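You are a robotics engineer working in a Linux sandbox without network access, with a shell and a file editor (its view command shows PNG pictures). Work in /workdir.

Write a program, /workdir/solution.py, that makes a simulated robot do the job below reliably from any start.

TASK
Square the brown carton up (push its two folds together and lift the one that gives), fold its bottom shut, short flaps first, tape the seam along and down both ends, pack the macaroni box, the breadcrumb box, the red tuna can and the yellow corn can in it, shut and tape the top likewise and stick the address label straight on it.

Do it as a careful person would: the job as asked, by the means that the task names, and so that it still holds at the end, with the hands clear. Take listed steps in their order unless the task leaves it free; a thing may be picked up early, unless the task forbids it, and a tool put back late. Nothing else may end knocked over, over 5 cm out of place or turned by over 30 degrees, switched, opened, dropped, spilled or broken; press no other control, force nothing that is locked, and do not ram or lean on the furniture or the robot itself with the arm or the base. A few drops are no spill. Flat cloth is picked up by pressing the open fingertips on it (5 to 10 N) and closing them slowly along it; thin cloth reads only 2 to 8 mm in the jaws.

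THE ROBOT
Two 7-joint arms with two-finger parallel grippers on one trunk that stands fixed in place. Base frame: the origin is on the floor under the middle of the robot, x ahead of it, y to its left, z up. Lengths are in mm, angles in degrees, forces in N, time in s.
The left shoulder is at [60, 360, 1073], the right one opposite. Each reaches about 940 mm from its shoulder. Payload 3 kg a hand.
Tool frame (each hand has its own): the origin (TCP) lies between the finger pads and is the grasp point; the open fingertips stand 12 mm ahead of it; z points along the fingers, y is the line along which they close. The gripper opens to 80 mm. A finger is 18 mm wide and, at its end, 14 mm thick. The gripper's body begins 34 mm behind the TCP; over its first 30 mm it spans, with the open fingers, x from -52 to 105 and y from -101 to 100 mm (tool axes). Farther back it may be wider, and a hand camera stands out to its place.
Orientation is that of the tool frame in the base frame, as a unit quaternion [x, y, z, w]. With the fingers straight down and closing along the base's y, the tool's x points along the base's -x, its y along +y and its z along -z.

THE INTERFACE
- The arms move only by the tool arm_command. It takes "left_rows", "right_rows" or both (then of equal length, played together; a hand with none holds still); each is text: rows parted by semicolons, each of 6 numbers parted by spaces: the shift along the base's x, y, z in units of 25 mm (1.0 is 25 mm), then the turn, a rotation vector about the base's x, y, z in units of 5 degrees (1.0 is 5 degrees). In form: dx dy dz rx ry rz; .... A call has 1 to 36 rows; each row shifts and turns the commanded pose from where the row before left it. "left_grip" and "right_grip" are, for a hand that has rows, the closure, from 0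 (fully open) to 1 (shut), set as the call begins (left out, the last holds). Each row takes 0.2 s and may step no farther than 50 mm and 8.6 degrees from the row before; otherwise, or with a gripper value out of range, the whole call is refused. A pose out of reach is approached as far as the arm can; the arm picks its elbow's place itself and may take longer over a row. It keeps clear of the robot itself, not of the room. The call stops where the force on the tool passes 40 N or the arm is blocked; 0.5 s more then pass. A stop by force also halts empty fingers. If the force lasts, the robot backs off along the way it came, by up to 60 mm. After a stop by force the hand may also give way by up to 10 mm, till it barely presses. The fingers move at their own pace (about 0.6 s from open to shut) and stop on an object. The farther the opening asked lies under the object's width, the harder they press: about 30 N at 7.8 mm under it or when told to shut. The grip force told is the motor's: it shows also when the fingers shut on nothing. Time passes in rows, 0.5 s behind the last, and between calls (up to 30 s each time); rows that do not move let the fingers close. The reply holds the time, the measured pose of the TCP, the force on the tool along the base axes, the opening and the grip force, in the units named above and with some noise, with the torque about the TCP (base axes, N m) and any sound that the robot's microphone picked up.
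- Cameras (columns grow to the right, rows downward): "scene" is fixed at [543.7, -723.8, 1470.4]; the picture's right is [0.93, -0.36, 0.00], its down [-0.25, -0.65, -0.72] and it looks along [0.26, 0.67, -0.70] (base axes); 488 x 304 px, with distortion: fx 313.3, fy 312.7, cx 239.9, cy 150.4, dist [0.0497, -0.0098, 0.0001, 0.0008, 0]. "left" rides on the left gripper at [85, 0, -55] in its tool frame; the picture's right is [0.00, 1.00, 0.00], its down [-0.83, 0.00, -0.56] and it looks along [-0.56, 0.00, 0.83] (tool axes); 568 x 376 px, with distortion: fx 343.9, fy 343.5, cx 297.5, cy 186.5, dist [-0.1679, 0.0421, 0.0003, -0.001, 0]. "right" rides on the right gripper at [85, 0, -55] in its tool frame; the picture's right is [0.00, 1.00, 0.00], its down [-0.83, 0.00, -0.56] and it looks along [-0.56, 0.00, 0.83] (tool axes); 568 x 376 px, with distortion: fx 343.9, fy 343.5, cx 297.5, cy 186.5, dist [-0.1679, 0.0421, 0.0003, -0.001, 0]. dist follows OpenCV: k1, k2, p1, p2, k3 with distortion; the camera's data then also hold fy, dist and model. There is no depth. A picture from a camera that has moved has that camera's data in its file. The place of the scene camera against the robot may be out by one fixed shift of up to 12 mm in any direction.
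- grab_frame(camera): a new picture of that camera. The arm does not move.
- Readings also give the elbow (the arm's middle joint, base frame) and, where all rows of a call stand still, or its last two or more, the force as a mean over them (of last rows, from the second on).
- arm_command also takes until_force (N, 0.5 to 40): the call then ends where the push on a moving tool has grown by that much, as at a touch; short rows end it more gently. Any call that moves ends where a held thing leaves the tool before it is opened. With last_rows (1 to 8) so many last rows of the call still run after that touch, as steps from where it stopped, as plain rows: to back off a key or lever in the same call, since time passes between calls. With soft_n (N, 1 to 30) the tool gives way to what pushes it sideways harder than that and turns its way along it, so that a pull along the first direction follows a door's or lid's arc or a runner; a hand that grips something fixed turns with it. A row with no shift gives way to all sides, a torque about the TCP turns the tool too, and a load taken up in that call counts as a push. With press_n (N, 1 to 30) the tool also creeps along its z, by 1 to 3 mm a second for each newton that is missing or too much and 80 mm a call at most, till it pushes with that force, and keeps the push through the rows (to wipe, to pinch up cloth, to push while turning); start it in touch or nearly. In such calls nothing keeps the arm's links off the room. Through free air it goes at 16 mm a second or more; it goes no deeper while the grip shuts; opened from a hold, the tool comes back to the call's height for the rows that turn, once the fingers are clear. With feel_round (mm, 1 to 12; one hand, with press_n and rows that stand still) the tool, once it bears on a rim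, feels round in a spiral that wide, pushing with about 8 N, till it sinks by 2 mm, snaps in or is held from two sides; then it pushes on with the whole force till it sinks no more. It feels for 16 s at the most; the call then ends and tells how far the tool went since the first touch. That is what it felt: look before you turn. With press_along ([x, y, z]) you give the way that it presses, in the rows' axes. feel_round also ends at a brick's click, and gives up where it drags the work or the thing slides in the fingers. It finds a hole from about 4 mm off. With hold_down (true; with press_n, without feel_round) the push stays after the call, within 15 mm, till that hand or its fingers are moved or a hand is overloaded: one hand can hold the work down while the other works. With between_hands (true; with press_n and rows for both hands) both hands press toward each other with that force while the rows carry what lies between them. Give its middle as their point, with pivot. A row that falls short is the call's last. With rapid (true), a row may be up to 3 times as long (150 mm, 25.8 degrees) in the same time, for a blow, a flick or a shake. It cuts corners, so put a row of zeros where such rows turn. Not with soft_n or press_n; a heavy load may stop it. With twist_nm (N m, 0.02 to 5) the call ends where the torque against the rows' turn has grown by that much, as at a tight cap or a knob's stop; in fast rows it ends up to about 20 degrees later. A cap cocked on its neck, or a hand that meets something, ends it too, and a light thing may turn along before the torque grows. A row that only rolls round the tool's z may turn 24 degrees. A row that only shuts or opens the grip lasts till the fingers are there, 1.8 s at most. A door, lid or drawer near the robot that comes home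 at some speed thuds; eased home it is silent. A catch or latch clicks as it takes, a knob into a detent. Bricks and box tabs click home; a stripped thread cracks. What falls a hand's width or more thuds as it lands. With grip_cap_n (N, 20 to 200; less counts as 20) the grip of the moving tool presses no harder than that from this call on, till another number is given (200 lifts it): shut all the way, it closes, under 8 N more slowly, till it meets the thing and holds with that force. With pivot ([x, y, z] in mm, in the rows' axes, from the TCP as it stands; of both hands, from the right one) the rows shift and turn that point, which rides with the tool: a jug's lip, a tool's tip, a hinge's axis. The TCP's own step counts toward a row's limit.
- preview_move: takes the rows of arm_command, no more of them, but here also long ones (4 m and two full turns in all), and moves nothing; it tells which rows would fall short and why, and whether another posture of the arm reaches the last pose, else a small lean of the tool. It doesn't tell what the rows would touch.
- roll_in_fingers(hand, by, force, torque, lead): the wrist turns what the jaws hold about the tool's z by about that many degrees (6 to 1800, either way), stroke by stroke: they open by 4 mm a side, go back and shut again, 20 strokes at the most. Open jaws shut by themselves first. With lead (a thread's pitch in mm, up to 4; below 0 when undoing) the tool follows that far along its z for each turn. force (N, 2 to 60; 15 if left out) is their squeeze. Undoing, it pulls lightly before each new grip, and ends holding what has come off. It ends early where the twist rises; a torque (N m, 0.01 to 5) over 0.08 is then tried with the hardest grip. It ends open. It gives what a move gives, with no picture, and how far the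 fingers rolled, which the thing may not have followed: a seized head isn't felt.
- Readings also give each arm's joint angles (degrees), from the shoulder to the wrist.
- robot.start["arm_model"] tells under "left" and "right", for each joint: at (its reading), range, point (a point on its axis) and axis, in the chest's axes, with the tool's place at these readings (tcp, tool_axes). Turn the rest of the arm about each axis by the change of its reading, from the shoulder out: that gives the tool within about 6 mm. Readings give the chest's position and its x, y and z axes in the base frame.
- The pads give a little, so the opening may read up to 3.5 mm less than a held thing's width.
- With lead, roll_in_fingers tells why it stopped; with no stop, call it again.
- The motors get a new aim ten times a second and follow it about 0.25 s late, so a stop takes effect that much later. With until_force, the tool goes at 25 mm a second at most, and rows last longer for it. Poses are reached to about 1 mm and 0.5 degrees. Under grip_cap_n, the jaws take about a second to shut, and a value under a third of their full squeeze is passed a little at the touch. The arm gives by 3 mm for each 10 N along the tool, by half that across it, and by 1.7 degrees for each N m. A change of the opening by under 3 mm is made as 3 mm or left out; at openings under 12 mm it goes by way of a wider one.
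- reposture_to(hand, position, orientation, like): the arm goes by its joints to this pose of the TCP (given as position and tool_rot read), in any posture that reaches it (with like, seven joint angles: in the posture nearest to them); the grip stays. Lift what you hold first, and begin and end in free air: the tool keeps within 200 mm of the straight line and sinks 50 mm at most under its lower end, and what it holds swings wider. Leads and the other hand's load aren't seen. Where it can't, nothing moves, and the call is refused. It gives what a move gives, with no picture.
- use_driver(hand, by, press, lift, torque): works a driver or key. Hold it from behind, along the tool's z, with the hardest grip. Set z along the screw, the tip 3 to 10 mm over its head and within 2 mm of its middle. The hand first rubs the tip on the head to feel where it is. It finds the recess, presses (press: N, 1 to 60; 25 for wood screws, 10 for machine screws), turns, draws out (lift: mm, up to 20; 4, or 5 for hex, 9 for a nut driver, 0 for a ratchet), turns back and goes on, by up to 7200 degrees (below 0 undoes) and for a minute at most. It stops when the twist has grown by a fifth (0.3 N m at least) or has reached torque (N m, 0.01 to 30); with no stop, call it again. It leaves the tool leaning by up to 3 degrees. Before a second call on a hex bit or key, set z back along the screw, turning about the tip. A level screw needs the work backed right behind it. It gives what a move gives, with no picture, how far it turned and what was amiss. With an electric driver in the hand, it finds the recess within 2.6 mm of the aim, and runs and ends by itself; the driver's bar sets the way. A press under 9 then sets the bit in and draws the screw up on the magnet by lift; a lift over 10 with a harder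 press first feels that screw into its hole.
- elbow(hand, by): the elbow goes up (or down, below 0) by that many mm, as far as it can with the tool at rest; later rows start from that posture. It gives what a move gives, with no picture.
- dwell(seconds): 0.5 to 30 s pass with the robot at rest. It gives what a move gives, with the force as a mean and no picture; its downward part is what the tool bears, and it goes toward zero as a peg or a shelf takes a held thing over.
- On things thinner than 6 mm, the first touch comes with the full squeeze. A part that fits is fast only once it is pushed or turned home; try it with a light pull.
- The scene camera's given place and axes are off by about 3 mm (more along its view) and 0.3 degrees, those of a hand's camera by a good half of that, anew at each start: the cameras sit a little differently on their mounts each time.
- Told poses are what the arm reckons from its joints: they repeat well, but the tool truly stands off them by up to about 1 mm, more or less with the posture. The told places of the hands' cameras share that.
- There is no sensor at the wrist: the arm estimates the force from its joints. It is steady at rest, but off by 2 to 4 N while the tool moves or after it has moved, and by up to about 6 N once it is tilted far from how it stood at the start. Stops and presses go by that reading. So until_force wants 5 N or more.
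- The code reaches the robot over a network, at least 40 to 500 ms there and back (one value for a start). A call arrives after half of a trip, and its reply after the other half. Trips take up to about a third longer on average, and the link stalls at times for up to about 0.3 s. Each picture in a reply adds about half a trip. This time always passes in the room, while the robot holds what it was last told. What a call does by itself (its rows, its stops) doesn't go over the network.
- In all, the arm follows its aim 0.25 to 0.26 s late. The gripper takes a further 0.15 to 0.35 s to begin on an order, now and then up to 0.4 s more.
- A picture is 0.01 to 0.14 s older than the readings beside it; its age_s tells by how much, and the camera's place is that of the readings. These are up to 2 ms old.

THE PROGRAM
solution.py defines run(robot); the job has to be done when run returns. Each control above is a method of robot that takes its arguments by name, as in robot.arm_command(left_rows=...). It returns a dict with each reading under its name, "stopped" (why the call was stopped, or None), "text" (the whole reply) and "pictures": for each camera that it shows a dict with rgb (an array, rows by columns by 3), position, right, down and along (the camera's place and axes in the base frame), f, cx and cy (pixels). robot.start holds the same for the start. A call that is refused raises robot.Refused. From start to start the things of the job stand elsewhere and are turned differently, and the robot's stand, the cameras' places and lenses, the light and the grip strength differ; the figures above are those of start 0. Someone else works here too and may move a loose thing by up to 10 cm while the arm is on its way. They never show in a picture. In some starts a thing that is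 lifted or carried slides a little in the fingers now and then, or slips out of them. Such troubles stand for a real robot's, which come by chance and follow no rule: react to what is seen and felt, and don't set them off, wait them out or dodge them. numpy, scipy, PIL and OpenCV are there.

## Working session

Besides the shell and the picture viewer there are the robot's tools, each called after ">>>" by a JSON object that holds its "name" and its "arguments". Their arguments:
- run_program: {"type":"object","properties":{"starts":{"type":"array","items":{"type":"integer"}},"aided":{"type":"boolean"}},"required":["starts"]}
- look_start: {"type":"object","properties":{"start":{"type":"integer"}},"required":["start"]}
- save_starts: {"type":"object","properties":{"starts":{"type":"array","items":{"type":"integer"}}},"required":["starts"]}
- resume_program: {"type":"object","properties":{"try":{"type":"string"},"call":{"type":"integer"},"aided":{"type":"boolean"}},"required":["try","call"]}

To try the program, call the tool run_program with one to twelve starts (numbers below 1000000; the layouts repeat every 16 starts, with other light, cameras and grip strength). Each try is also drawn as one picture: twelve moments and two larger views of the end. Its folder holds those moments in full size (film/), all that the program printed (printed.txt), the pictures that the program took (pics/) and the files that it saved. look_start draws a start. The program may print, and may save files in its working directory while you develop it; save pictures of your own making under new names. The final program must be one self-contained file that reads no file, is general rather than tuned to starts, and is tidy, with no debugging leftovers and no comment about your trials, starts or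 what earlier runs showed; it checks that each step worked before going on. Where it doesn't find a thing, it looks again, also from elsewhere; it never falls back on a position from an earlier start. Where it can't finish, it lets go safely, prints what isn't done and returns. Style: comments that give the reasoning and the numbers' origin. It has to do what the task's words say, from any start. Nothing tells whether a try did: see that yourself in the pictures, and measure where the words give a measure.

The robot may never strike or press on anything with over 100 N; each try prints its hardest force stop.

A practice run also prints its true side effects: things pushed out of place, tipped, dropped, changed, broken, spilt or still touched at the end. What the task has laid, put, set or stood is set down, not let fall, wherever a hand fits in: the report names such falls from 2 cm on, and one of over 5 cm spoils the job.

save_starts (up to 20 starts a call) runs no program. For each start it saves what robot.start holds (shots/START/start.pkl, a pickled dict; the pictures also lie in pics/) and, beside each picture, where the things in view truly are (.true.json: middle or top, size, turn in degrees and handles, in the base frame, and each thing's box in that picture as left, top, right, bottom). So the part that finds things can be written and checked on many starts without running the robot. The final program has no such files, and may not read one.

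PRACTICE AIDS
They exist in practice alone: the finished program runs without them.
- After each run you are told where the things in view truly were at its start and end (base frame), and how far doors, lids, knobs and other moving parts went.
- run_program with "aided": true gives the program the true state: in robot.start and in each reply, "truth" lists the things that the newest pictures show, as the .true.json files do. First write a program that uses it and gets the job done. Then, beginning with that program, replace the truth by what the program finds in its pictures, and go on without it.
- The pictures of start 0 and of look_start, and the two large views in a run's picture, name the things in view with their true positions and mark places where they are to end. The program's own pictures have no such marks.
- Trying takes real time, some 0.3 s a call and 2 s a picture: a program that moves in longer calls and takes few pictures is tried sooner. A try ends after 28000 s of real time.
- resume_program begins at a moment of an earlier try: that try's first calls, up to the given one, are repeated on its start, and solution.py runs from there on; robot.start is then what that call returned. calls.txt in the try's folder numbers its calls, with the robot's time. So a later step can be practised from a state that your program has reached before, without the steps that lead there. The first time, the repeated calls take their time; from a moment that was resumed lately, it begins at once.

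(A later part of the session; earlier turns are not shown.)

```bash
cd /workdir && sed -n 1,360p src/j_job.py
```

```text
# How the goods are held for packing: the hand, its lean, the fingertips' depth under the top and distance
# from the middle, and how much the hand swerves to the left as it leaves.
HOLDS = {MACARONI: (R, 33, 12, 15, 0), BREADCRUMBS: (R, 33, 11, 22, 0), TUNA: (L, 28, 12, 0, 0.5), CORN: (L, 0, 12, 0, 0.5)}


def from_side(frame, hand, x, out, up, pitch, edge=-1, yaw=0):
    """The hand comes from its own side, camera on top, with the fingers pitch degrees under the level.
    out is counted from the frame toward that side."""
    return frame.tip((x, SIDE[hand] * out, up), yaw - 90 * SIDE[hand], 90 - pitch, edge=edge)


def away(pose, by, aside):
    """On the way back from a grasp: along the fingers, and a share of that to the left."""
    return shifted(backed(pose, by), aside * by * Y)


class Job:
    """The steps of the job, and what is known of the table."""

    def __init__(self, robot):
        self.hands, self.eyes = Hands(robot), Eyes()
        self.things = {}            # Blocks by name: the goods, and what else a hand has to keep off
        self.packed = []
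        self.near_edge = self.left_edge = None
        self.flat = None            # the middle of the flat carton
        self.work = None            # where the carton is worked on: the middle of its foot
        self.carton = None          # the squared carton: the middle of its rim, x along the seam
        self.gun = self.label = None

    def steps(self):
        return [('make room for the carton', self.make_room),
                ('square the carton up', self.square_up),
                ('stand it bottom up', self.upend),
                ('fold the short bottom flaps', self.crease_short_flaps),
                ('turn its seam toward the robot', self.swing_round),
                ('shut the bottom', self.shut_bottom),
                ('tape the bottom', self.tape),
                ('stand it upright', self.stand_upright),
                ('open its top wide', self.open_top),
                ('pack the macaroni box', self.pack_macaroni),
                ('pack the breadcrumb box', self.pack_breadcrumbs),
                ('pack the tuna can', self.pack_tuna),
                ('pack the corn can', self.pack_corn),
                ('shut the top', self.shut_top),
                ('tape the top', self.tape),
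                ('stick the label on', self.stick_label)]

    # Looking

    def look(self, hand):
        return self.eyes.view(self.hands.call('grab_frame', camera=hand), hand)

    def view(self, hand, target, along, tilt, distance):
        """The pose from which the hand's camera looks at the target, along an azimuth and tilted from
        straight down, or more if the arm needs that. The camera is set at 34 degrees to the fingers."""
        for tilt in range(tilt, tilt + 25, 6):
            rot = leaning(along + 180, 34 - tilt)
            pose = target - distance * (heading(along) * sind(tilt) - Z * cosd(tilt)) - rot @ CAMERA, rot
            if self.hands.reaches(hand, pose):
                break
        return pose

    def from_above(self, see, *known, which=(L, R)):
        """What see makes of pictures from high over the table, taken from more places until it is sure."""
        views = []
        places = [{L: (500, 90), R: (590, -380)}, {L: (620, 0), R: (500, -480)}, {L: (560, 280), R: (600, -180)}]
        for place in places:
            self.hands.travel({h: (vec(*place[h], 1130), leaning(180)) for h in which}, 1130, gaps={h: 80 for h in which})
            views += [self.look(h) for h in which]
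            try:
                return see(views, *known)
            except NotSeen:
                if place is places[-1]:
                    raise

    def take_stock(self, views):
        """Find all that lies on the table beside the flat carton."""
        if not self.work:
            self.near_edge, self.left_edge = see_table(views)
        self.set_flat(see_flat(views, self.flat))
        for name in SIZES:
            self.things[name] = see_goods(views, name, self.things.get(name))
        self.gun, self.label = see_gun(views, self.gun), see_label(views, self.label)
        self.things['gun'] = Block(self.gun.moved(93, -15, -29), (310, 60, 58))
        self.things['tape roll'] = Block(self.gun.moved(126, 26, -29), (110, 110, 58), cylinder=True)
        self.things['feeder'] = Block(self.label.moved(72, 0, -75), (145, 120, 76))

    def set_flat(self, flat):
        self.flat = flat
        self.things['carton'] = Block(flat, (2 * FLAP + WALL, LENGTH + WIDTH, 12))

    def look_at_carton(self, which=(L, R), along=45):
        target = self.carton.point(10, 0, -45)
        self.hands.travel({h: self.view(h, target, -along * SIDE[h], 40, 460) for h in which},
                          self.carton.origin[2] + 170, gaps={h: 80 for h in which})
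        for hand in which:
            self.hands.unwind(hand)
        return [self.look(h) for h in which]

    def check_carton(self, long_flaps, short_flaps, which=(L, R)):
        """Measure where the carton stands, and make sure that its flaps stand at about these angles."""
        for along in (45, 30, 60):
            views = self.look_at_carton(which, along)
            try:
                self.carton = see_carton(views, self.carton, long_flaps, short_flaps)
                return views
            except NotSeen:
                if along == 60:
                    raise

    def park(self, hand):
        return vec(520, self.work.origin[1] + 340 * SIDE[hand], 1100), leaning(180)

    def travel_alone(self, hand, pose, over, gap=None):
        """One hand goes to work while the other gets out of its way."""
        other = L if hand == R else R
        self.hands.travel({hand: pose, other: self.park(other)}, over, gaps=None if gap is None else {hand: gap})

    # Moving the goods

    def clearance(self, points, but, also=()):
        return min(thing.distance(points) for thing in [*also, *(t for name, t in self.things.items() if name not in but)])

    def fits(self, hand, pose, gap, but, aside=0, also=()):
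        """Whether the hand gets down to this pose and away again, with a few mm to spare."""
        for p in (pose, away(pose, 30, aside), away(pose, 90, aside), shifted(away(pose, 90, aside), 50 * Z)):
            points = hand_points(p, gap)
            if points[:, 2].min() < TABLE + 2 or self.clearance(points, but, also) < 3:
                return False
        return self.hands.reaches(hand, shifted(pose, 3 * unit(pose[0] - SHOULDER[hand])))

    def still_there(self, hand, name):
        """Take a close look, since someone may have moved the thing while the hand was on its way."""
        thing = self.things[name]
        try:
            seen = self.things[name] = see_goods([self.look(hand)], name, thing)
        except NotSeen:
            self.things[name] = self.from_above(see_goods, name, thing)
            return False
        return np.linalg.norm(seen.origin - thing.origin) < 8 and abs(seen.turned_from(thing)) < 8

    def pick(self, hand, name, choose, over, aside=0):
        """Take a thing. choose() gives the grasp for where it lies, as Block.grasp takes it."""
        hands = self.hands
        for _ in range(6):
            grasp = choose()
            thing = self.things[name]
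            self.travel_alone(hand, away(thing.grasp(*grasp), 90, aside), over, gap=80)
            if not self.still_there(hand, name):
                continue
            grasp = (grasp[0] + self.things[name].turned_from(thing), *grasp[1:])
            pose = self.things[name].grasp(*grasp)
            hands.move(hand, away(pose, 35, aside), gap=thing.size[1] + 16)
            if not hands.meets(hand, pose) and -5 < hands.grip(hand, 0) - thing.size[1] < 12:
                hands.move(hand, shifted(pose, 8 * Z), shifted(away(pose, 80, aside), 8 * Z), step=20)
                self.look(hand)
                return grasp
            hands.grip(hand, 80)
            hands.move(hand, away(pose, 90, aside))
        raise Trouble('could not take hold of the ' + name)

    def set_down(self, hand, name, thing, pose, over):
        hands = self.hands
        hands.travel({hand: shifted(pose, 25 * Z)}, over)
        hands.meets(hand, pose, force=7)
        hands.grip(hand, thing.size[1] + 14)
        hands.move(hand, backed(hands.aim[hand], 70), step=25)
        self.things[name] = thing

    def shift_goods(self, hand, name, spots):
        """Move a thing to the first of these places that the hand can take it to."""
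        gap, depth = SIZES[name][1] + 16, SIZES[name][2] / 2 - 1
        plan = []

        def ways(thing, cameras):
            # Leaning and rolling add to the reach, but rolled pads lie askew on the thing.
            options = [(camera, lean, roll, depth) for camera in cameras for lean in (0, 12, 24, 35)
                       for roll in ((0,) if thing.cylinder else (0, -5, 5, -10, 10, -15, 15))]
            return sorted(options, key=lambda grasp: grasp[1] + 8 * abs(grasp[2]))

        def sides(thing):
            return (90, 120, 60, 150, 30, 180, 0, -30, 210) if thing.cylinder else (thing.yaw, thing.yaw + 180)

        def choose():
            for _ in range(4):
                thing = self.things[name]
                for grasp in ways(thing, sides(thing)):
                    if self.fits(hand, thing.grasp(*grasp), gap, [name]):
                        for goal in map(thing.at, spots):
                            for camera in sides(goal):
                                pose = goal.grasp(camera, *grasp[1:])
                                if self.fits(hand, pose, gap, [name]):
                                    plan[:] = goal, pose
                                    return grasp
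                self.pull_nearer(name, hand)
            raise Trouble('found no way to move the ' + name)

        self.pick(hand, name, choose, TABLE + 150)
        self.set_down(hand, name, *plan, TABLE + 150)

    def pull_nearer(self, name, to_hand):
        """Slide a thing that can't be gripped toward a shoulder, with the fingertips on its top: card
        holds to them better than to the table. Leaning by 45 degrees, the hand reaches farthest."""
        hands, thing = self.hands, self.things[name]

        def on_top(hand, lean, by, up=0):
            reach = Frame(thing.origin + by, azimuth(thing.origin - SHOULDER[hand]))
            return reach.tip((-4, 0, thing.size[2] + up), 0, lean, edge=-1)

        moves = [heading(a) * length for a in range(0, 360, 15) for length in (20, 35, 50, 65)]
        moves = [by for by in moves if all(self.clearance(thing.outline() + by * t, [name]) > 8 for t in (0.6, 1))]
        moves.sort(key=lambda by: np.linalg.norm(thing.origin + by - SHOULDER[to_hand]))
        ways = ((hand, lean, by) for hand in (to_hand, L if to_hand == R else R) for lean in (45, 35, 20)
                if self.fits(hand, on_top(hand, lean, 0), 0, [name])
                for by in moves if self.fits(hand, on_top(hand, lean, by), 0, [name]))
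        hand, lean, by = next(ways, (None,) * 3)
        if hand is None:
            raise Trouble('the %s is out of reach' % name)
        self.travel_alone(hand, backed(on_top(hand, lean, 0), 90), TABLE + 150, gap=80)
        if self.still_there(hand, name):
            thing = self.things[name]
            hands.move(hand, on_top(hand, lean, 0, 12), gap=0)
            # Aimed 3 mm too low, the arm presses with about 6 N.
            hands.move(hand, on_top(hand, lean, 0, -3), on_top(hand, lean, by, -3), step=6)
            hands.move(hand, on_top(hand, lean, by, 20), backed(on_top(hand, lean, by, 20), 70), step=25)
            hands.grip(hand, 80)
            self.things[name] = thing.at(Frame(thing.origin + by, thing.yaw))
            self.still_there(hand, name)

    def make_room(self):
        """Bring the flat carton to where both hands reach all round it, and the goods to where they can
        still be taken once the carton stands in front of them. A fresh look decides each move."""
        self.from_above(self.take_stock)
        # The left fold stays put in squaring. Farther right, the left hand would not reach down into the
        # carton, or the right one not get past the gun. The flaps end just over the table's edge, where a
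        # hand can get low.
        fold = max(self.flat.origin[1] + 185, self.things['tape roll'].outline()[:, 1].max() + 400, -70)
        self.work = Frame((self.near_edge + 120, fold - LENGTH / 2, TABLE))
        # Behind the right end of the flat carton there is room for one box only, so they are stacked.
        stack = [self.work.moved(160, y, 0, 90) for y in (-145, -155, -165)]
        for _ in range(14):
            cans = [name for name in CANS if not self.stands_well(name, self.things[name], 80)]
            beside = [self.things[name] for name in BOXES if self.things[name].origin[0] < stack[0].origin[0] - 10]
            left = min([fold] + [box.outline()[:, 1].min() - 10 for box in beside if box.origin[1] > self.flat.origin[1]])
            goal = Frame((self.work.origin[0], left - 185, TABLE))
            lower, upper = (self.things[name] for name in BOXES)
            if cans:
                name = max(cans, key=lambda name: self.things[name].origin[1])
                self.shift_goods(L, name, self.can_spots(name))
            elif np.linalg.norm(self.flat.origin - goal.origin) > 6 or abs(self.flat.yaw) > 2.5:
                self.slide_flat(goal)
            elif np.linalg.norm(lower.origin - stack[1].origin) > 20:
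                self.shift_goods(R, BREADCRUMBS, stack)
            elif upper.origin[2] < TABLE + 10:
                self.shift_goods(R, MACARONI, [lower.moved(0, 0, lower.size[2])])
            else:
                return
            self.from_above(self.take_stock)
        raise Trouble('the things would not stay in their places')

    def stands_well(self, name, can, room):
        """Whether a can is clear of the left fold and of the camera of the hand that pushes there, and
        can be taken for packing once the carton stands beside it."""
        x, y = can.origin[:2] - self.work.point(-8, LENGTH / 2, 0)[:2]
        carton = open_carton(self.work.moved(0, 0, UPRIGHT_RIM - TABLE))
        return y > room and not (y < 155 and abs(x) < 52) and bool(self.packing_grasp(name, can, carton, 8))

    def can_spots(self, name):
        """Good places left of the carton, the best about 130 mm from its fold."""
        can, fold = self.things[name], self.work.origin[1] + LENGTH / 2
        spots = [Frame((x, y, TABLE)) for x in self.near_edge + np.arange(40, 220, 15)
                 for y in np.arange(self.left_edge - 33, fold + 60, -12)]
        spots.sort(key=lambda spot: 4 * abs(spot.origin[1] - fold - 130) + spot.origin[0])
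        free = (spot for spot in spots if self.clearance(spot.point(0, 0, 20)[None], [name, 'carton']) > 68)
        return list(islice((spot for spot in free if self.stands_well(name, can.at(spot), 86)), 8))

    def slide_flat(self, goal):
        """Slide and turn the flat carton by two fingertips on its middle."""
        hands, flat = self.hands, self.flat
        self.travel_alone(R, self.view(R, flat.point(25, 0, 0), 0, 25, 370), TABLE + 150, gap=80)
        flat = see_flat([self.look(R)], flat)
        hands.travel({R: flat.tip((0, 0, 30), 180)}, TABLE + 100)
        if hands.meets(R, flat.tip((0, 0, 0), 180), force=6):
            press = hands.aim[R][0][2] - 12 - TABLE - 5
            pulled = Frame((goal.origin[0], flat.origin[1], TABLE))
            hands.move(R, *(f.tip((0, 0, press), 180) for f in (flat, pulled, goal)), step=15, swing=3)
            self.set_flat(goal)
        hands.shift(R, 30 * Z)

    # Setting the carton up

    def square_up(self):
        """Push the folds together and lift the right one, which gives; then bend the carton well past
        square, since the creases spring back by a third."""
        hands = self.hands
        fold = self.flat.moved(0, 185, 0)

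        def left(push, up=0):
            return fold.tip((-8, -push, 1.1 + up), 90, -1.5, edge=-1)

        def right(angle, push, up=0):
            """On the right fold, which swings round the far end of the lower long wall; past square,
            the fingertips come to lie on the short wall, 135 mm from its foot."""
            radius = WIDTH if angle <= 90 else 135
            out, high = -radius * cosd(angle), radius * (sind(angle) - 1) + WIDTH
            return fold.tip((0, out - LENGTH + push, 3.8 + high + up), 90, edge=1)

        hands.travel({L: left(-7, 60), R: right(2, -7, 60)}, TABLE + 150, gaps={L: 48, R: 48})
        hands.follow({L: [left(-7, 4)], R: [right(2, -7, 4)]})
        # 14 mm too far on each side, the arms press with 25 N, enough for the fingertips to lift by.
        hands.follow({L: [left(-7), left(14)], R: [right(2, -7), right(2, 14)]}, step=4)
        angles = [*range(4, 25, 2), *range(27, 62, 3)]
        pushes = np.interp(angles, [8, 25, 40], [14, 3, 0])
        hands.follow({L: [left(push) for push in pushes], R: [right(*a) for a in zip(angles, pushes)]}, step=10)
        hands.wait(3)
        hands.move(R, *(right(angle, -7) for angle in range(54, 10, -6)))

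        # It now stays ajar. The left fingers go in from the table's edge and hold the lowest flap down.
        def pin(x, up):
            return fold.tip((x, -WIDTH, up), 180, -60, edge=1)

        hands.travel({L: pin(-156, 7.5)}, TABLE + 120, gaps={L: 60})
        hands.move(L, pin(-112, 6.5), step=10)
        hands.move(L, pin(-112, -2.5), step=3)
        hands.move(R, *(right(angle, 0) for angle in range(21, 142, 6)), step=20)
        hands.wait(10)
        hands.move(R, *(right(angle, -5) for angle in range(141, 70, -8)))
        hands.move(L, pin(-112, 6.5), pin(-165, 7.5), step=20)
        self.carton = fold.moved(2, -111, WIDTH + 2 * CARD)
        self.carton = see_tube(self.look_at_carton(), self.carton)
        if abs(self.carton.shear) > 10:
            raise Trouble('it stands %.0f degrees out of square' % self.carton.shear)

    def quarter_turn(self, start, half, grip, roll, goal):
        """Clamp the carton between the fingertips of both hands and tip it forward by 90 degrees.

        start and goal lie under its middle, half is half its size, grip is (x, z) from its middle and
        roll is the hands' turn at the start, chosen so that they stay over the things on the table.
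        """
        hands = self.hands

        def poses(angle, out, lift=0):
            share = angle / 90
            foot = Frame(start.origin + share * (goal.origin - start.origin), start.yaw * (1 - share))
            middle = foot.point(0, 0, lift + half[0] * sind(angle) + half[2] * cosd(angle))
            both = {}
            for h in (L, R):
                rot = foot.rot @ turn(Y, angle + roll) @ leaning(-90 * SIDE[h], 65)
                touch = middle + foot.rot @ turn(Y, angle) @ vec(grip[0], SIDE[h] * (half[1] + out), grip[1])
                both[h] = touch - 12 * rot[:, 2] - 9 * rot[:, 0], rot
            return both

        def follow(*stages, **options):
            hands.follow({h: [poses(*stage)[h] for stage in stages] for h in (L, R)}, **options)

        hands.travel(poses(0, 16), TABLE + 260, gaps={L: 36, R: 36})
        # Aimed 4 mm into the carton, each hand presses with about 6 N; it weighs 1 N.
        follow((0, -4), step=5)
        follow(*((angle, -4, 15) for angle in range(0, 91, 6)), step=20)
        follow((90, -4), step=5)
```

```bash
cd /workdir && sed -n 361,700p src/j_job.py
```

```text
        follow((90, 14), (90, 14, 30), (90, 40, 50), step=15)
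        hands.travel({h: (hands.aim[h][0], leaning(-90 * SIDE[h], 65)) for h in (L, R)}, TABLE + 120)

    def upend(self):
        goal = self.work.moved(-18, 0, 0)
        self.quarter_turn(self.carton.moved(0, 0, -WIDTH - 2 * CARD),
                          (FLAP + WALL / 2 + 1, LENGTH / 2 + CARD, WIDTH / 2 + CARD), (-12, 42), -38, goal)
        self.carton = goal.moved(0, 0, UPENDED_RIM - TABLE, -90)

    def crease_short_flaps(self):
        """Fold both short flaps in at once, so that the light carton isn't pushed away, and hold them
        past shut until the creases have set. The hands' bodies stay outside the upright long flaps."""
        self.check_carton(0, 0)
        hands, hinges = self.hands, self.carton.moved(0, 0, -CARD, 90)

        def poses(inward, up, pitch):
            return {h: from_side(hinges, h, 0, LENGTH / 2 - inward, up, pitch) for h in (L, R)}

        def follow(*stages, **options):
            hands.follow({h: [poses(*stage)[h] for stage in stages] for h in (L, R)}, **options)

        hands.travel(poses(-40, 45, 22), TABLE + 300, gaps={L: 50, R: 50})
        follow((-15, 45, 22))
        follow((-4, 45, 22), (12, 44, 22), (24, 38, 22), (26, 20, 25), (24, 4, 28), (21, -9, 32), (19, -12, 35),
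               (17, -17, 40), step=6)
        hands.wait(20)
        follow((20, 30, 30), (-30, 50, 30), step=15)

    def swing_round(self):
        """Turn the carton by its near long flap, so that the hands can come at both long flaps from the
        sides and the gun can run along the seam toward the robot."""
        hands, goal = self.hands, self.work.moved(0, 0, UPENDED_RIM - TABLE)

        def on_near_flap(frame, x=0, up=41):
            return frame.tip((x, -WIDTH / 2 - 2, up), 180)

        self.check_carton(0, 77)
        for _ in range(3):
            start = self.carton
            far = abs(start.yaw) > 4 or np.linalg.norm(start.origin - goal.origin) > 12
            if not far and abs(start.shear) < 1.2:
                return
            self.travel_alone(R, on_near_flap(start, up=101), TABLE + 320, gap=30)
            hands.move(R, on_near_flap(start))
            if hands.grip(R, 0) > 1:
                shares = np.linspace(0, 1, 16) if far else [0]
                way = [Frame(start.origin + t * (goal.origin - start.origin), start.yaw * (1 - t)) for t in shares]
                # The drag shears the carton by 2.6 degrees, until the short flaps meet the long walls; the
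                # table holds the far wall while the near one is pushed square again.
                square = WIDTH * sind(2.6 if far else start.shear)
                hands.move(R, *map(on_near_flap, way))
                hands.move(R, on_near_flap(way[-1], square), step=3)
                self.carton = way[-1]
            hands.grip(R, 30)
            hands.shift(R, 60 * Z)
            self.check_carton(0, 77)
        if abs(self.carton.yaw) > 8:
            raise Trouble('the carton did not follow the hand')

    def spread_long_flaps(self, angle):
        """Bend both long flaps outward, out of the hands' way; a good half of the angle stays."""
        hands = self.hands

        def poses(out, up):
            return {h: self.carton.tip((0, SIDE[h] * (WIDTH / 2 + out), up), 90 * SIDE[h], -8, edge=1) for h in (L, R)}

        def follow(*stages, **options):
            hands.follow({h: [poses(*stage)[h] for stage in stages] for h in (L, R)}, **options)

        hands.travel(poses(70, 130), self.carton.origin[2] + 140, gaps={L: 50, R: 50})
        follow((-10, 100), (-10, 58))
        follow(*(on_flap(-a, 58, 0) for a in np.linspace(5, angle, 8)), step=8)
        hands.wait(3)
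        follow(*(on_flap(-a, 58, -6) for a in (60, 40, 20)), (30, 120))

    def shut_bottom(self):
        self.spread_long_flaps(65)
        self.check_carton(-33, 77)
        self.shut_long_flaps(-42)

    def shut_long_flaps(self, spread):
        """Fold the long flaps over the short ones. The left hand is left holding both down."""
        hands, carton = self.hands, self.carton

        def push(hand, x, angle, off=CARD):
            """On a long flap's outer face. The fingertips don't slide on card, so they follow its arc;
            the hand steepens as the flap sinks, and then bears with its lower edge."""
            pitch = np.interp(angle, [45, 85], [15, 36])
            edge = 1 if angle < pitch else -1
            out, up = on_flap(angle, 61 + 9 * edge, off)
            return from_side(carton, hand, x, WIDTH / 2 + out, up, pitch, edge)

        def hold(angle, up=0):
            """Across the seam at the near end, with one finger on each long flap."""
            out, high = on_flap(angle, 55)
            return from_side(carton, L, -70, WIDTH / 2 + out - 20, high + up, 40, yaw=40)

        # The open right fingers keep both short flaps down until the left long flap is over them.
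        hands.travel({L: from_side(carton, L, -45, 175, 60, 15), R: from_side(carton, R, 0, 3, 130, 55)},
                     carton.origin[2] + 150, gaps={L: 80, R: 80})
        hands.follow({L: [push(L, -45, spread, 15)], R: [from_side(carton, R, 0, 3, 55, 55)]})
        hands.move(R, from_side(carton, R, 0, 3, -13, 55), step=10)
        hands.move(L, *(push(L, -45, angle) for angle in range(spread + 2, 53, 5)), step=8)
        hands.move(R, from_side(carton, R, 0, 12, 40, 55), from_side(carton, R, 0, 22, 120, 55), step=20)
        hands.move(L, *(push(L, -45, angle) for angle in range(55, 101, 5)), step=8)
        hands.move(R, from_side(carton, R, 70, 170, 130, 30), push(R, 70, spread, 15), gap=0)
        hands.move(R, *(push(R, 70, angle) for angle in [*range(spread + 2, 95, 5), 95]), step=10)
        hands.move(L, *(push(L, -45, angle) for angle in range(90, 44, -9)), push(L, -45, 45, 25), step=15)
        hands.move(L, hold(45, 30), gap=62)
        hands.move(L, *(hold(angle) for angle in range(45, 91, 5)), hold(90, -12), step=8)
        hands.move(R, from_side(carton, R, 70, 26, 30, 36), from_side(carton, R, 70, 120, 80, 30), step=20)

    # Taping

    def tape(self):
        """Run the gun up the far end, along the seam and down the near end, while the left hand holds."""
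        hands = self.hands
        self.check_carton(90, 90, [R])
        carton = self.carton

        def on_handle(up):
            return self.gun.point(48, 0, up), leaning(self.gun.yaw + 180)

        def roller(x, up, tilt):
            """The gun's roller (12 mm in radius) over the seam, with the handle tilted up from the level
            toward the robot. As the gun is held, the roller is at (-188, -34, 0) in the tool's axes."""
            rot = carton.rot @ turn(Y, tilt - 90) @ leaning(90, 90)
            return carton.point(x, 0, up) - rot @ vec(-188, -34, 0), rot

        def roll(*stages, **options):
            hands.move(R, *(roller(*stage) for stage in stages), **options)

        over = carton.origin[2] + 150
        hands.travel({R: self.view(R, self.gun.point(70, 0, 0), self.gun.yaw, 30, 300)}, over, gaps={R: 80})
        self.gun = see_gun([self.look(R)], self.gun)
        hands.travel({R: on_handle(40)}, TABLE + 150, gaps={R: 60})
        if hands.meets(R, on_handle(0)) or not 18 < hands.grip(R, 0) < 26:
            raise Trouble('missed the tape gun')
        hands.move(R, on_handle(150), step=25)
        hands.travel({R: roller(150, 40, 80)}, over)
        self.look(R)
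        roll((140, -60, 86))
        hands.heard = ''
        roll((125, -60, 86), (113, -60, 86), step=5)
        roll((113, 3, 86), *((110 + 3 * cosd(a), 3 + 8 * sind(a), 86) for a in (30, 60, 90)), (70, 10.5, 80), step=6)
        # The tape now holds the far end, and the left hand makes way for the gun.
        hands.move(L, from_side(carton, L, -70, 0, 30, 40, yaw=40), from_side(carton, L, -50, 60, 30, 22),
                   from_side(carton, L, -10, 55, 20, 22), gap=80)
        hands.move(L, from_side(carton, L, -10, 55, -8, 22), step=6)
        roll((-20, 10.5, 70), (-106, 11, 50), step=12)
        roll(*((-112 - 11 * sind(a), 2 + 11 * cosd(a), 50 - a / 6) for a in (20, 45, 70, 90)),
             (-123, -8, 30), (-120, -15, 25), (-120, -65, 25), step=6, swing=4)
        roll((-150, -65, 25), (-205, -55, 45), (-205, 100, 60), step=20)
        heard = hands.heard
        hands.travel({R: on_handle(20)}, over)
        hands.meets(R, on_handle(0), force=7)
        hands.grip(R, 60)
        hands.shift(R, 150 * Z)
        hands.move(L, from_side(carton, L, -10, 60, 30, 22), from_side(carton, L, -10, 130, 60, 22))
        if 'snap' not in heard:
            raise Trouble('the tape was not heard to tear off')
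        self.travel_alone(R, self.view(R, carton.point(113, 0, -30), 200, 25, 330), over + 50, gap=80)
        self.look(R)

    def stand_upright(self):
        self.check_carton(90, 90)
        half = vec(LENGTH / 2 + CARD, WIDTH / 2 + CARD, (UPENDED_RIM + CARD - TABLE) / 2)
        between = self.work.moved(-25, 0, 0)
        self.quarter_turn(self.carton.moved(0, 0, TABLE - UPENDED_RIM), half, (-30, 60), -55, between)
        self.quarter_turn(between, half[::-1], (-3, 42), -90, self.work)
        self.carton = self.work.moved(0, 0, UPRIGHT_RIM - TABLE)

    # Packing

    def open_top(self):
        self.check_carton(0, 0)
        self.spread_long_flaps(85)

    def measure_open_carton(self):
        self.check_carton(-45, 0)

    def packing_grasp(self, name, thing, carton, spare=0):
        """A grasp that holds the thing the way that it has to be held inside the carton, or None."""
        hand, lean, depth, along, aside = HOLDS[name]
        cameras = range(0, 360, 15) if thing.cylinder else (thing.yaw, thing.yaw + 180)
        for roll in (0,) if spare else (0, -4, 4, -8, 8):
            for camera in sorted(cameras, key=lambda camera: abs(wrapped(camera + 90 * SIDE[hand]))):
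                grasp = camera, lean, roll, depth, along
                if self.fits(hand, thing.grasp(*grasp), thing.size[1] + 16 + spare, [name, 'carton'], aside, carton):
                    return grasp

    def take(self, name):
        def choose():
            grasp = self.packing_grasp(name, self.things[name], open_carton(self.carton))
            if not grasp:
                raise Trouble('found no way to take the ' + name)
            return grasp

        self.pick(HOLDS[name][0], name, choose, UPRIGHT_RIM + 150, HOLDS[name][-1])
        del self.things[name]

    def inside(self, hand, lean, y):
        """Poses in the carton, by the fingertips' x and height and by their roll toward its far end."""
        return lambda x, up, roll=0: self.carton.tip((x, y, up), -90 * SIDE[hand], lean, SIDE[hand] * roll)

    def enter(self, hand, at):
        """The hand's body is only 18 mm shorter than the carton, so it goes in rolled, one end after the
        other, each well clear of its flap's edge."""
        self.hands.travel({hand: at(14, 125, 12)}, UPRIGHT_RIM + 150)
        self.look(hand)
        self.hands.move(hand, at(14, 70, 12), step=20)
        if self.hands.meets(hand, at(14, 45, 12), at(3, 35, 12), at(3, 5, 12), at(0, -10, 0)):
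            raise Trouble('the hand did not get into the carton')

    def leave(self, hand, at):
        self.hands.move(hand, at(0, -10), at(0, 60), at(0, 130), step=15)

    def pack_macaroni(self):
        """The hand only reaches the carton's middle, and its camera needs it to lean. Rolled, it stands
        the box on an edge farther along, so that it comes to lie on the inner flap; the opening fingers
        then push it to the far end."""
        hands = self.hands
        self.measure_open_carton()
        self.take(MACARONI)
        at = self.inside(R, 33, 30)
        self.enter(R, at)
        hands.meets(R, at(12, -40, 12), at(23, -56, 22), force=12)
        hands.grip(R, 80)
        hands.move(R, at(20, -45, 18), at(0, -40, 0), step=8)
        hands.move(R, at(-10, -48, -8), gap=0, step=4)
        hands.meets(R, at(-10, -66, -8), at(0, -68, 0), force=12)
        hands.grip(R, 80)
        hands.grip(R, 60)
        self.leave(R, at)

    def pack_breadcrumbs(self):
        hands = self.hands
        self.measure_open_carton()
        self.take(BREADCRUMBS)
        at = self.inside(R, 33, 30)
        self.enter(R, at)
        hands.meets(R, at(-3, -77), force=12)
        hands.grip(R, 62)
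        self.leave(R, at)

    def pack_can(self, name, y):
        """The cans go on the breadcrumb box; lower down, the hand could not set them side by side."""
        hands = self.hands
        self.measure_open_carton()
        self.take(name)
        lean = HOLDS[name][1]
        at = self.inside(L, lean, y - 5 * sind(lean))
        self.enter(L, at)
        hands.meets(L, at(-3, SIZES[BREADCRUMBS][2] + SIZES[name][2] - WALL - 12), force=12)
        hands.grip(L, 68)
        self.leave(L, at)

    def pack_tuna(self):
        self.pack_can(TUNA, -27)

    def pack_corn(self):
        self.pack_can(CORN, 37)

    def shut_top(self):
        """The goods now weigh the carton down, so one hand can crease the short flaps in turn."""
        hands = self.hands
        self.measure_open_carton()

        def push(end, angle, off=CARD):
            out, up = on_flap(angle, 60, off)
            roll = np.interp(angle, [0, 45], [-10, 0]) if end > 0 else 0      # adds to the reach
            return self.carton.tip((end * (LENGTH / 2 + out + 14), -5, up - CARD), 90, 35, roll, edge=-1)

        self.travel_alone(R, shifted(push(1, 0, 12), 40 * Z), UPRIGHT_RIM + 150, gap=0)
        for end in (1, -1):
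            hands.move(R, shifted(push(end, 0, 12), 40 * Z), push(end, 0, 12))
            hands.move(R, *(push(end, angle) for angle in range(0, 111, 5)), step=10)
            hands.wait(15)
            hands.move(R, *(push(end, angle, 10) for angle in range(100, 30, -12)), shifted(push(end, 30, 10), 45 * Z))
        self.check_carton(-45, 75)
        self.shut_long_flaps(-57)

    # The label

    def stick_label(self):
        """Pinch the label's free end, peel it off, and lay it along the seam on the left half of the top."""
        hands = self.hands
        self.check_carton(90, 90)
        top = self.carton.moved(0, 35, CARD)

        def pinch(frame, x, up):
            """The jaws one over the other, pointing 42 degrees down: the body then clears the table."""
            return frame.tip((x, 0, up), 90, 0, -48)

        def swung(angle, radius):
            """Round the label's far edge, which touches first and stays put."""
            return pinch(top, LABEL[0] / 2 - radius * cosd(angle), radius * sind(angle))

        def dab(x, up):
            return from_side(top, R, x, 0, up, 38)

        self.travel_alone(L, self.view(L, self.label.point(50, 0, 0), self.label.yaw, 38, 260), UPRIGHT_RIM + 120, gap=80)
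        self.label = see_label([self.look(L)], self.label)
        hands.travel({L: pinch(self.label, -20, 10)}, UPRIGHT_RIM + 100, gaps={L: 40})
        hands.move(L, pinch(self.label, 15, 2), step=10)
        # The pinch tilts the stiff free end into line with the fingers, so the hand rises as they shut.
        hands.grip(L, 18)
        hands.move(L, pinch(self.label, 16, 14), step=4)
        hands.grip(L, 0)
        hands.move(L, pinch(self.label, 15, 18), pinch(self.label, -5, 42), step=6)
        hands.move(L, pinch(self.label, -85, 100), step=10)
        hands.travel({L: swung(52, 115)}, UPRIGHT_RIM + 130)
        hands.move(L, swung(52, 104), swung(40, 103.5), swung(25, 102.5), swung(11, 99), step=5)
        hands.travel({R: dab(42, 25)}, UPRIGHT_RIM + 120, gaps={R: 0})
        hands.move(R, dab(42, -5), step=6)
        hands.grip(L, 12)
        hands.move(L, backed(hands.aim[L], 30), step=3)
        hands.move(L, backed(hands.aim[L], 90))
        hands.travel({L: self.park(L)}, UPRIGHT_RIM + 120)
        for last, x in ((42, 0), (0, -40)):
            hands.move(R, dab(last, 40), dab(x, 40))
            hands.move(R, dab(x, -5), step=8)
        hands.move(R, dab(-40, 40))
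        views = self.check_carton(90, 90)
        see_label(views, top.moved(-LABEL[0] / 2, 0, 0))
```

```bash
cd /workdir && for f in dev/b dev/hooks.py dev/stubs.py dev/p.py dev/dry.py dev/vis.py dev/rep.py dev/mont.py dev/lay.py; do echo "=== $f"; cat $f; done
```

```text
=== dev/b
#!/usr/bin/env python3
"""b exp.py [run mark]: build solution.py from src/*.py (not z_main) + hooks + experiment"""
import sys,glob,pickle
s=''.join(open(f).read()+'\n\n' for f in sorted(glob.glob('/workdir/src/[a-y]*.py')))+open('/workdir/dev/hooks.py').read()+open('/workdir/dev/stubs.py').read()
if len(sys.argv)>2:
    d=glob.glob('/workdir/runs/%03d_*'%int(sys.argv[2]))[0]; ck=open(d+'/ck_%s.pkl'%sys.argv[3],'rb').read()
    s+='\n_CK=%r\n_MARK=%r\n'%(ck,sys.argv[3])
    for l in open(d+'/log.txt'):
        if l.startswith('MARK '+sys.argv[3]+' '): print(d.split('/')[-1],l.strip())
else: s+='\n_CK=None\n_MARK=None\n'
s+=open('/workdir/dev/'+sys.argv[1]).read()
compile(s,'solution.py','exec'); open('/workdir/solution.py','w').write(s)
=== dev/hooks.py

import pickle as _pk, time as _time
np.set_printoptions(precision=1, suppress=True, linewidth=220)
_log=open('log.txt','w'); _T0=_time.time()
def log(*a): print(*a,file=_log,flush=True)
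Hands.n=0; Hands.quiet=False
_call=Hands.call
def _c(s,name,**k):
    r=_call(s,name,**k); s.n+=1
    if name=='grab_frame': log(f'#{s.n} pic {k["camera"]}')
    elif name!='arm_command' and 'left_position' in r and 'hand' in k: show(s,k['hand'],name)
    return r
Hands.call=_c
def show(s,h,tag=''):
    l=s.last
    import re
    txt=[x for x in l['text'].split('\n') if not re.match(r'(left|right)_[a-z_ ]+:|chest |t:|stops so far|(left|right) joints allow',x)]
    log(f"#{s.n} t{l['t']:.0f} {h[0]} {tag}",' '.join('%.1f'%v for v in l[h+'_position']),'F',' '.join('%.1f'%v for v in l[h+'_contact_force']),'T',' '.join('%.2f'%v for v in l[h+'_wrist_torque']),'g%.1f'%l[h+'_finger_gap'],'q',' '.join('%d'%x for x in l[h+'_joint angles']),' | '.join(txt).replace('the force on the tool changed by as much as was asked; the commanded pose now lies on the row\'s line, as far along as the tool got','UF')[:400])
_f=Hands.follow
def _fo(s,ways,**k):
    import sys
    f=sys._getframe(1); where=''
    while f and not where:
        if type(f.f_locals.get('self')).__name__=='Job': where='%s:%d'%(f.f_code.co_name[:9],f.f_lineno)
        f=f.f_back
    try: return _f(s,ways,**k)
    finally:
        for h,w in ways.items():
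            p,rot=s.pose(h); show(s,h,where+' e%.1f/%.1f'%(np.linalg.norm(p-w[-1][0]),np.linalg.norm(turn_between(rot,w[-1][1]))))
Hands.follow=_fo
def truth(s,*keys):
    o=[]
    for t in s.last.get('truth',[]):
        n=t['name']
        if any(k in n for k in keys or ['']) and 'inside' not in n:
            n=n.replace('brown carton ','').replace(' flap','').replace('bottom','b').replace(' top',' t').replace(' wall',' W')
            o.append(f"{n} {t['now']:.0f}" + (f"@{[int(x) for x in t['centre']]}" if ' W' in n else '') if 'now' in t else f"{n} {[int(x) for x in t['centre']]} y{t['yaw']:.0f} t{t['tilt']}")
    if o: log('   TRUTH','; '.join(sorted(o)))
def pic(s,cam,*keys):
    p=s.look(cam); truth(s,*(keys or ['carton'])); return p
def mark(s,name,state=None):
    log('MARK',name,'call',s.n,'real %.0f'%(_time.time()-_T0))
    _pk.dump((s.n,s.aim,state),open('ck_%s.pkl'%name,'wb'))
def restore(s):
    s.n,s.aim,state=_pk.loads(_CK); return state
def tv(s,name):
    for t in s.last.get('truth',[]):
        if t['name']=='brown carton '+name or t['name']==name: return t
=== dev/stubs.py

# ---- logging of sight against truth
TRUTH={}
def _tr(s):
    TRUTH.clear()
    for t in s.last.get('truth',[]): TRUTH[t['name']]=t
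_look=Job.look
def _lk(j,cam):
    v=_look(j,cam)
    for t in j.hands.last.get('truth',[]): TRUTH[t['name']]=dict(t,n=j.hands.n)
    TRUTH['n']={'n':j.hands.n}
    truth(j.hands,'carton',' box',' can','gun','label')
    return v
Job.look=_lk
TN={MACARONI:'macaroni box',BREADCRUMBS:'breadcrumb box',TUNA:'red tuna can',CORN:'yellow corn can'}
def _t(n):
    t=TRUTH.get(n); return t if t and t['n']>=TRUTH['n']['n']-1 else None
def t_flat(views,guess=None):
    t=_t('brown carton'); return t and Frame((t['centre'][0],t['centre'][1],TABLE),t['yaw']+90).moved(0,-75,0)
def t_goods(views,name,guess=None):
    t=_t(TN[name]); return t and Frame(vec(*t['centre'])-Z*SIZES[name][2]/2,t['yaw'])
def t_gun(views,guess=None):
    t=_t('red tape gun'); return t and Frame(t['handles'][0],t['yaw'])
def t_label(views,guess=None):
    t=_t('address label'); return t and Frame(t['centre'],t['yaw']+90).moved(-57,0,0)
def t_carton(views,guess,*a):
    t,b=_t('brown carton'),_t('brown carton back wall')
    return t and b and Frame((vec(*t['centre'])+b['centre'])/2*(1,1,0)+guess.origin*Z,t['yaw'])
t_tube=t_carton
_LAST=[None]; _bf=best_fit
def best_fit(*a,**k):
    _LAST[0]=_bf(*a,**k); return _LAST[0]
def _wrap(n):
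    o=globals()['see_'+n]
    def w(views,*a):
        tag='SEE %s %s'%(n,a[0][:4] if n=='goods' else '')
        try: f=o(views,*a)
        except NotSeen as e: log(tag,'NOT',e); raise
        t=globals()['t_'+n](views,*a); l=_LAST[0]
        log(tag,f.origin,'y%.1f'%f.yaw,l.extras if len(l.extras) else '','q%.2f/%.2f/%d'%(l.edged,l.filled,l.points),'ERR %s %.1f'%(f.origin-t.origin,0 if getattr(f,'cylinder',0) else wrapped(f.yaw-t.yaw,180)) if t else '')
        return f
    globals()['see_'+n]=w
for _n in ('flat','goods','gun','label','carton','tube'): _wrap(_n)

def play(robot,until=None):
    import sys,types
    m=sys.modules['jobmod']=types.ModuleType('jobmod')
    for k in (Frame,Block,Eyes): k.__module__='jobmod'; setattr(m,k.__name__,k)
    job=Job(robot); first=0
    if _CK:
        first,state=restore(job.hands); job.__dict__.update(_pk.loads(state))
    for i,(name,step) in enumerate(job.steps()):
        if i<first: continue
        log('STEP',i,name)
        try: step()
        except Exception as e:
            import traceback; log(traceback.format_exc()[-1200:]); print('FAILED',name,e)
            for c in (L,R,'scene'): robot.grab_frame(camera=c)
            break
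        mark(job.hands,'s%d'%(i+1),(i+1,_pk.dumps({k:v for k,v in job.__dict__.items() if k!='hands'})))
        if i==until: break
    return job
=== dev/p.py
def run(robot): play(robot)
=== dev/dry.py
"""kinematic dry run of the job over layouts: reach and clearance"""
import sys,glob,json,pickle,os
os.chdir('/workdir')
src=''.join(open(f).read()+'\n' for f in sorted(glob.glob('src/[a-y]*.py')))
exec(src)
np.set_printoptions(precision=0,suppress=True,linewidth=200)
from scipy.spatial import cKDTree
TN={MACARONI:'macaroni box',BREADCRUMBS:'breadcrumb box',TUNA:'red tuna can',CORN:'yellow corn can'}
EDGE=[255,91,250,335,36,150,235,70,320,200,135,235,55,175,195,135]
def layout(s):
    if os.path.exists('dev/layouts.json'): return json.load(open('dev/layouts.json'))[str(s)]
    T={}
    for f in glob.glob(f'shots/{s}/pics/*.true.json'):
        d=json.load(open(f)); d=d if isinstance(d,list) else d.get('things',d)
        for t in d: T[t['name']]=t
    T.setdefault('brown carton',{'centre':[723,{4:-322,9:-215,14:-218}.get(s,0),752],'yaw':-90})
    y=T['brown carton']['centre'][1]
    T.setdefault('address label',{'centre':[848,y+270,825],'yaw':-90})
    T.setdefault('red tape gun',{'handles':[[658,y-405,779]],'yaw':10})
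    return T
class Fake:
    def __init__(s,start):
        s.start=start; s.arms={h:Arm(start,h) for h in (L,R)}; s.q={h:s.arms[h].at.copy() for h in (L,R)}
        s.p={h:(np.array(start[h+'_position']),Rotation.from_quat(start[h+'_tool_rot']).as_matrix()) for h in (L,R)}
        s.g={L:80,R:80}; s.t=0; s.notes={}; s.job=None; s.held=None; s.calls=0; s.pics=0
    def note(s,k,v,extra=''):
        f=sys._getframe(); names=[]
        while f:
            if 'self' in f.f_locals and isinstance(f.f_locals['self'],Job) and not f.f_code.co_name.startswith('<'): names.append('%s:%d'%(f.f_code.co_name,f.f_lineno))
            f=f.f_back
        k=(names[-1].split(':')[0]+'/'+names[0] if names else '',k)
        if k not in s.notes or v<s.notes[k][0]: s.notes[k]=(v,extra)
    def reply(s,stop=None):
        r={'stopped':stop,'text':'heard: snap rip','t':s.t,'pictures':{L:None,R:None}}; s.calls+=1
        for h in (L,R):
            r[h+'_position']=s.p[h][0]; r[h+'_tool_rot']=Rotation.from_matrix(s.p[h][1]).as_quat(); r[h+'_finger_gap']=s.g[h]; r[h+'_joint angles']=s.q[h]; r[h+'_contact_force']=[0,0,0]
        return r
    def grab_frame(s,camera): s.pics+=1; return s.reply()
    def dwell(s,seconds): s.t+=seconds; return s.reply()
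    def arm_command(s,**k):
        rows={h:[np.array(r.split(),float) for r in k[h+'_rows'].split(';')] for h in (L,R) if h+'_rows' in k}
        s.t+=0.9
        for h in rows:
            if h+'_grip' in k:
                s.g[h]=80*(1-k[h+'_grip'])
                if s.g[h]==0:
                    s.g[h]=3
                    for n,t in s.job.things.items():
                        if n in SIZES and np.linalg.norm(t.point(0,0,t.size[2])-s.p[h][0])<32: s.g[h]=t.size[1]; s.held=n
                    if np.linalg.norm(s.job.gun.point(48,0,0)-s.p[h][0])<20: s.g[h]=22
        for i in range(len(next(iter(rows.values())))):
            s.t+=max(0.2,max(np.linalg.norm(rows[h][i][:3]) for h in rows)) if 'until_force' in k else 0.2
            for h in rows:
                r=rows[h][i]; assert np.linalg.norm(r[:3])<=2 and np.linalg.norm(r[3:])*5<=8.6
                s.p[h]=(s.p[h][0]+r[:3]*25,Rotation.from_rotvec(np.radians(r[3:]*5)).as_matrix()@s.p[h][1])
                q=s.q[h].copy(); q[2]+=0.15*(10-q[2]); q[0]+=0.1*(-SIDE[h]*azimuth(s.p[h][0]-SHOULDER[h])-q[0])
                s.q[h],e=s.arms[h].solve(*s.p[h],q)
                if e>1: s.note('IK '+h,-e,'%s q%s'%(s.p[h][0],s.q[h]))
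                P=hand_points(s.p[h],s.g[h])
                for n,t in s.job.things.items():
                    if n=='carton' or (n in SIZES and s.g[h]==t.size[1] and n==s.held): continue
                    if np.linalg.norm(t.point(0,0,t.size[2])-s.p[h][0])<(60 if n in SIZES else 110) and (n in SIZES or (n,h) in (('gun',R),('feeder',L)) and s.step in('tape the bottom','tape the top','stick the label on')): continue
                    if n in('gun','tape roll') and s.g[h]==22: continue
                    d=t.distance(P)
                    if d<4: s.note('%s near %s'%(h,n),d,'%s'%s.p[h][0])
            if np.linalg.norm(s.p[L][0]-s.p[R][0])<300:
                d=cKDTree(hand_points(s.p[L],s.g[L])).query(hand_points(s.p[R],s.g[R]))[0].min()
                if d<20 and s.step not in ('shut the bottom','shut the top','stick the label on') or d<3: s.note('hands',d,'%s %s'%(s.p[L][0],s.p[R][0]))
        if k.get('until_force')==6: s.p[R]=(s.p[R][0]+Z*12,s.p[R][1]); return s.reply('touch')
        return s.reply()
for s in map(int,sys.argv[1:] or range(16)):
    T=layout(s)
    def see_table(v): return 548.,EDGE[s]
    def see_flat(v,g=None):
        t=T['brown carton']; return g or Frame((t['centre'][0],t['centre'][1],TABLE),t['yaw']+90).moved(0,-75,0)
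    def see_goods(v,n,g=None):
        t=T[TN[n]]; return g or Block(Frame(vec(*t['centre'])-Z*SIZES[n][2]/2,t['yaw']),SIZES[n],n in CANS)
    def see_gun(v,g=None): t=T['red tape gun']; return g or Frame(t['handles'][0],t['yaw'])
    def see_label(v,g=None): t=T['address label']; return g or Frame(t['centre'],t['yaw']+90).moved(-57,0,0)
    def see_carton(v,g,*f): g.shear=0; return g
    see_tube=see_carton
    Job.look=lambda j,h: j.hands.call('grab_frame',camera=h)
    f=Fake(pickle.load(open(f'shots/{s}/start.pkl','rb'))); job=f.job=Job(f); acts=[]
    def wrap(n):
        o=getattr(job,n)
        def w(*a,**k):
            r=o(*a,**k); acts.append('%s %s'%(n[:4],a[1][:4] if n=='pick' else a[0][:4])+(' %s'%np.array(r) if r else ' >%s'%job.things[a[0]].origin[:2])); return r
        setattr(job,n,w)
    wrap('pick'); wrap('pull_nearer')
    osl=job.slide_flat
    def sl(goal):
        a=job.flat; p=Frame((goal.origin[0],a.origin[1],TABLE)); d={}
        for u,v in ((a,p),(p,goal)):
            for t in np.linspace(0,1,8):
                B=job.things['carton'].at(Frame(u.origin+t*(v.origin-u.origin),u.yaw+t*(v.yaw-u.yaw)))
                for n,th in job.things.items():
                    if n!='carton': d[n]=min(d.get(n,99),B.distance(th.outline()))
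        acts.append('slide %s y%.0f %s'%((goal.origin-a.origin)[:2],a.yaw,{n[:4]:int(x) for n,x in d.items() if x<6} or '')); osl(goal)
    job.slide_flat=sl
    for name,step in job.steps():
        f.step=name
        try: step()
        except Trouble as e: print('  FAILED',name,e); break
    print('layout',s,'t%.0f'%f.t,f.calls,f.pics,'work',job.work.origin[:2],'; '.join(acts))
    for k,(v,x) in f.notes.items(): print('    ',*k,'%.0f'%v,x)
=== dev/vis.py
import sys,glob,json,pickle,os,time
os.chdir('/workdir'); sys.path.insert(0,'dev')
exec(''.join(open(f).read()+'\n' for f in sorted(glob.glob('src/[a-y]*.py'))))
from cam import load
np.set_printoptions(precision=1,suppress=True,linewidth=200)
def mkview(f,eyes,gap=80):
    c=load(f); h=f[:-4].split('_')[-1] if f.endswith('png') else f.split('_')[-1]; r={'pictures':{h:c}}
    for k in (L,R): r[k+'_position']=[0,0,3000]; r[k+'_tool_rot']=[0,1,0,0]; r[k+'_finger_gap']=gap
    if h!='scene':
        y=c['right']; x=-0.8288*c['down']-0.5595*c['along']; x/=np.linalg.norm(x); rot=np.column_stack([x,y,np.cross(x,y)])
        r[h+'_position']=c['position']-rot@CAMERA; r[h+'_tool_rot']=Rotation.from_matrix(rot).as_quat()
    return eyes.view(r,h)
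def draw(v,fits,scale=1,crop=False):
    im=np.ascontiguousarray(np.uint8(v.rgb[:,:,::-1])); im[v.open==0]=im[v.open==0]//2+[60,0,60]
    im=cv2.resize(im,None,fx=scale,fy=scale,interpolation=cv2.INTER_CUBIC); allp=[]
    for f in fits:
        w,p,n=v.silhouette(f.parts(f.values))
        if not len(p): continue
        e,ok,fl=v.edges(f.colours,p,n,2); allp.append(p)
        for q,o in zip(p,ok): cv2.circle(im,tuple(int(t) for t in (q+0.5)*scale),1,(255,255,0) if o else (0,0,255),-1)
    return im
def sheet(ims,cols,out='/tmp/m.png'):
    H=max(i.shape[0] for i in ims); W=max(i.shape[1] for i in ims); M=np.zeros((-(-len(ims)//cols)*H,cols*W,3),np.uint8)
    for k,im in enumerate(ims): M[k//cols*H:k//cols*H+im.shape[0],k%cols*W:k%cols*W+im.shape[1]]=im
    cv2.imwrite(out,M)
def shot(s):
    T={}
    for f in glob.glob(f'shots/{s}/pics/*.true.json'):
        d=json.load(open(f)); d=d if isinstance(d,list) else d.get('things',d)
        for t in d: T[t['name']]=t
    e=Eyes(); return [mkview(f'shots/{s}/pics/000_{h}.png',e) for h in (L,R)],T
=== dev/rep.py
def rep(path,*pairs):
    s=open(path).read()
    for a,b in zip(pairs[::2],pairs[1::2]):
        assert s.count(a)==1,(s.count(a),a)
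        s=s.replace(a,b)
    open(path,'w').write(s)
=== dev/mont.py
#!/usr/bin/env python3
"""mont.py out cols scale files... (file may have :x0,y0,x1,y1 crop and :r rotate180)"""
import sys,cv2,numpy as np,os
out=sys.argv[1]; cols=int(sys.argv[2]); sc=float(sys.argv[3]); ims=[]
for a in sys.argv[4:]:
    parts=a.split(':'); im=cv2.imread(parts[0])
    for p in parts[1:]:
        if p=='r': im=im[::-1,::-1].copy()
        else:
            x0,y0,x1,y1=map(int,p.split(',')); im=im[y0:y1,x0:x1]
    im=cv2.resize(im,None,fx=sc,fy=sc,interpolation=cv2.INTER_CUBIC if sc>1 else cv2.INTER_AREA)
    cv2.putText(im,os.path.basename(parts[0])[:-4],(3,14),0,0.5,(0,255,255),1)
    ims.append(im)
H=max(i.shape[0] for i in ims); W=max(i.shape[1] for i in ims)
rows=(len(ims)+cols-1)//cols
M=np.zeros((rows*H,cols*W,3),np.uint8)
for k,im in enumerate(ims): M[k//cols*H:k//cols*H+im.shape[0],k%cols*W:k%cols*W+im.shape[1]]=im
cv2.imwrite(out,M)
=== dev/lay.py
import json,glob,numpy as np,cv2,pickle
S=0.42;W=int(1150*S);H=int(560*S)
M=np.full((H*4+0,W*4//4*3,3),255,np.uint8)
M=np.full((H*6,W*3,3),255,np.uint8)
def px(p): return (int((400-p[1])*S),int((1050-p[0])*S))
for s in range(16):
    T={}
    for f in glob.glob(f'shots/{s}/pics/*.true.json')+glob.glob(f'shots/{s}/*.true.json'):
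        d=json.load(open(f)); d=d if isinstance(d,list) else d.get('things',d)
        for t in d: T[t['name']]=t
    im=np.full((H,W,3),235,np.uint8)
    for y in range(-700,401,100): cv2.line(im,px((1050,y)),px((490,y)),(200,200,200) if y else (120,120,120),1)
    for x in range(500,1051,100): cv2.line(im,px((x,400)),px((x,-750)),(200,200,200),1)
    def rect(c,yaw,a,b,col,o=(0,0)):
        e=np.array([np.cos(np.radians(yaw)),np.sin(np.radians(yaw))]); n=np.array([-e[1],e[0]]); c=np.array(c[:2])+e*o[0]+n*o[1]
        cv2.fillPoly(im,[np.array([px(c+i*e*a/2+j*n*b/2) for i,j in((1,1),(1,-1),(-1,-1),(-1,1))])],col)
    for n,t in T.items():
        c=t.get('centre'); y=t.get('yaw')
        if n=='brown carton': rect(c,y,370,250,(90,140,190),(75,0))
        if n=='macaroni box': rect(c,y,110,54,(200,60,0))
        if n=='breadcrumb box': rect(c,y,90,50,(0,120,255))
        if 'can' in n and 'goal' not in n: cv2.circle(im,px(c),int(27*S),(0,0,220) if 'red' in n else (0,200,220),-1)
        if n=='label feeder': rect(c,y,120,118,(50,50,50))
        if n=='red tape gun': rect(c,y,300,125,(0,0,160))
    cv2.putText(im,str(s),(3,14),0,0.5,(0,0,0),1); cv2.rectangle(im,(0,0),(W-1,H-1),(0,0,0),1)
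    M[s//3*H:s//3*H+H,s%3*W:s%3*W+W]=im
cv2.imwrite('/tmp/m.png',M)
```

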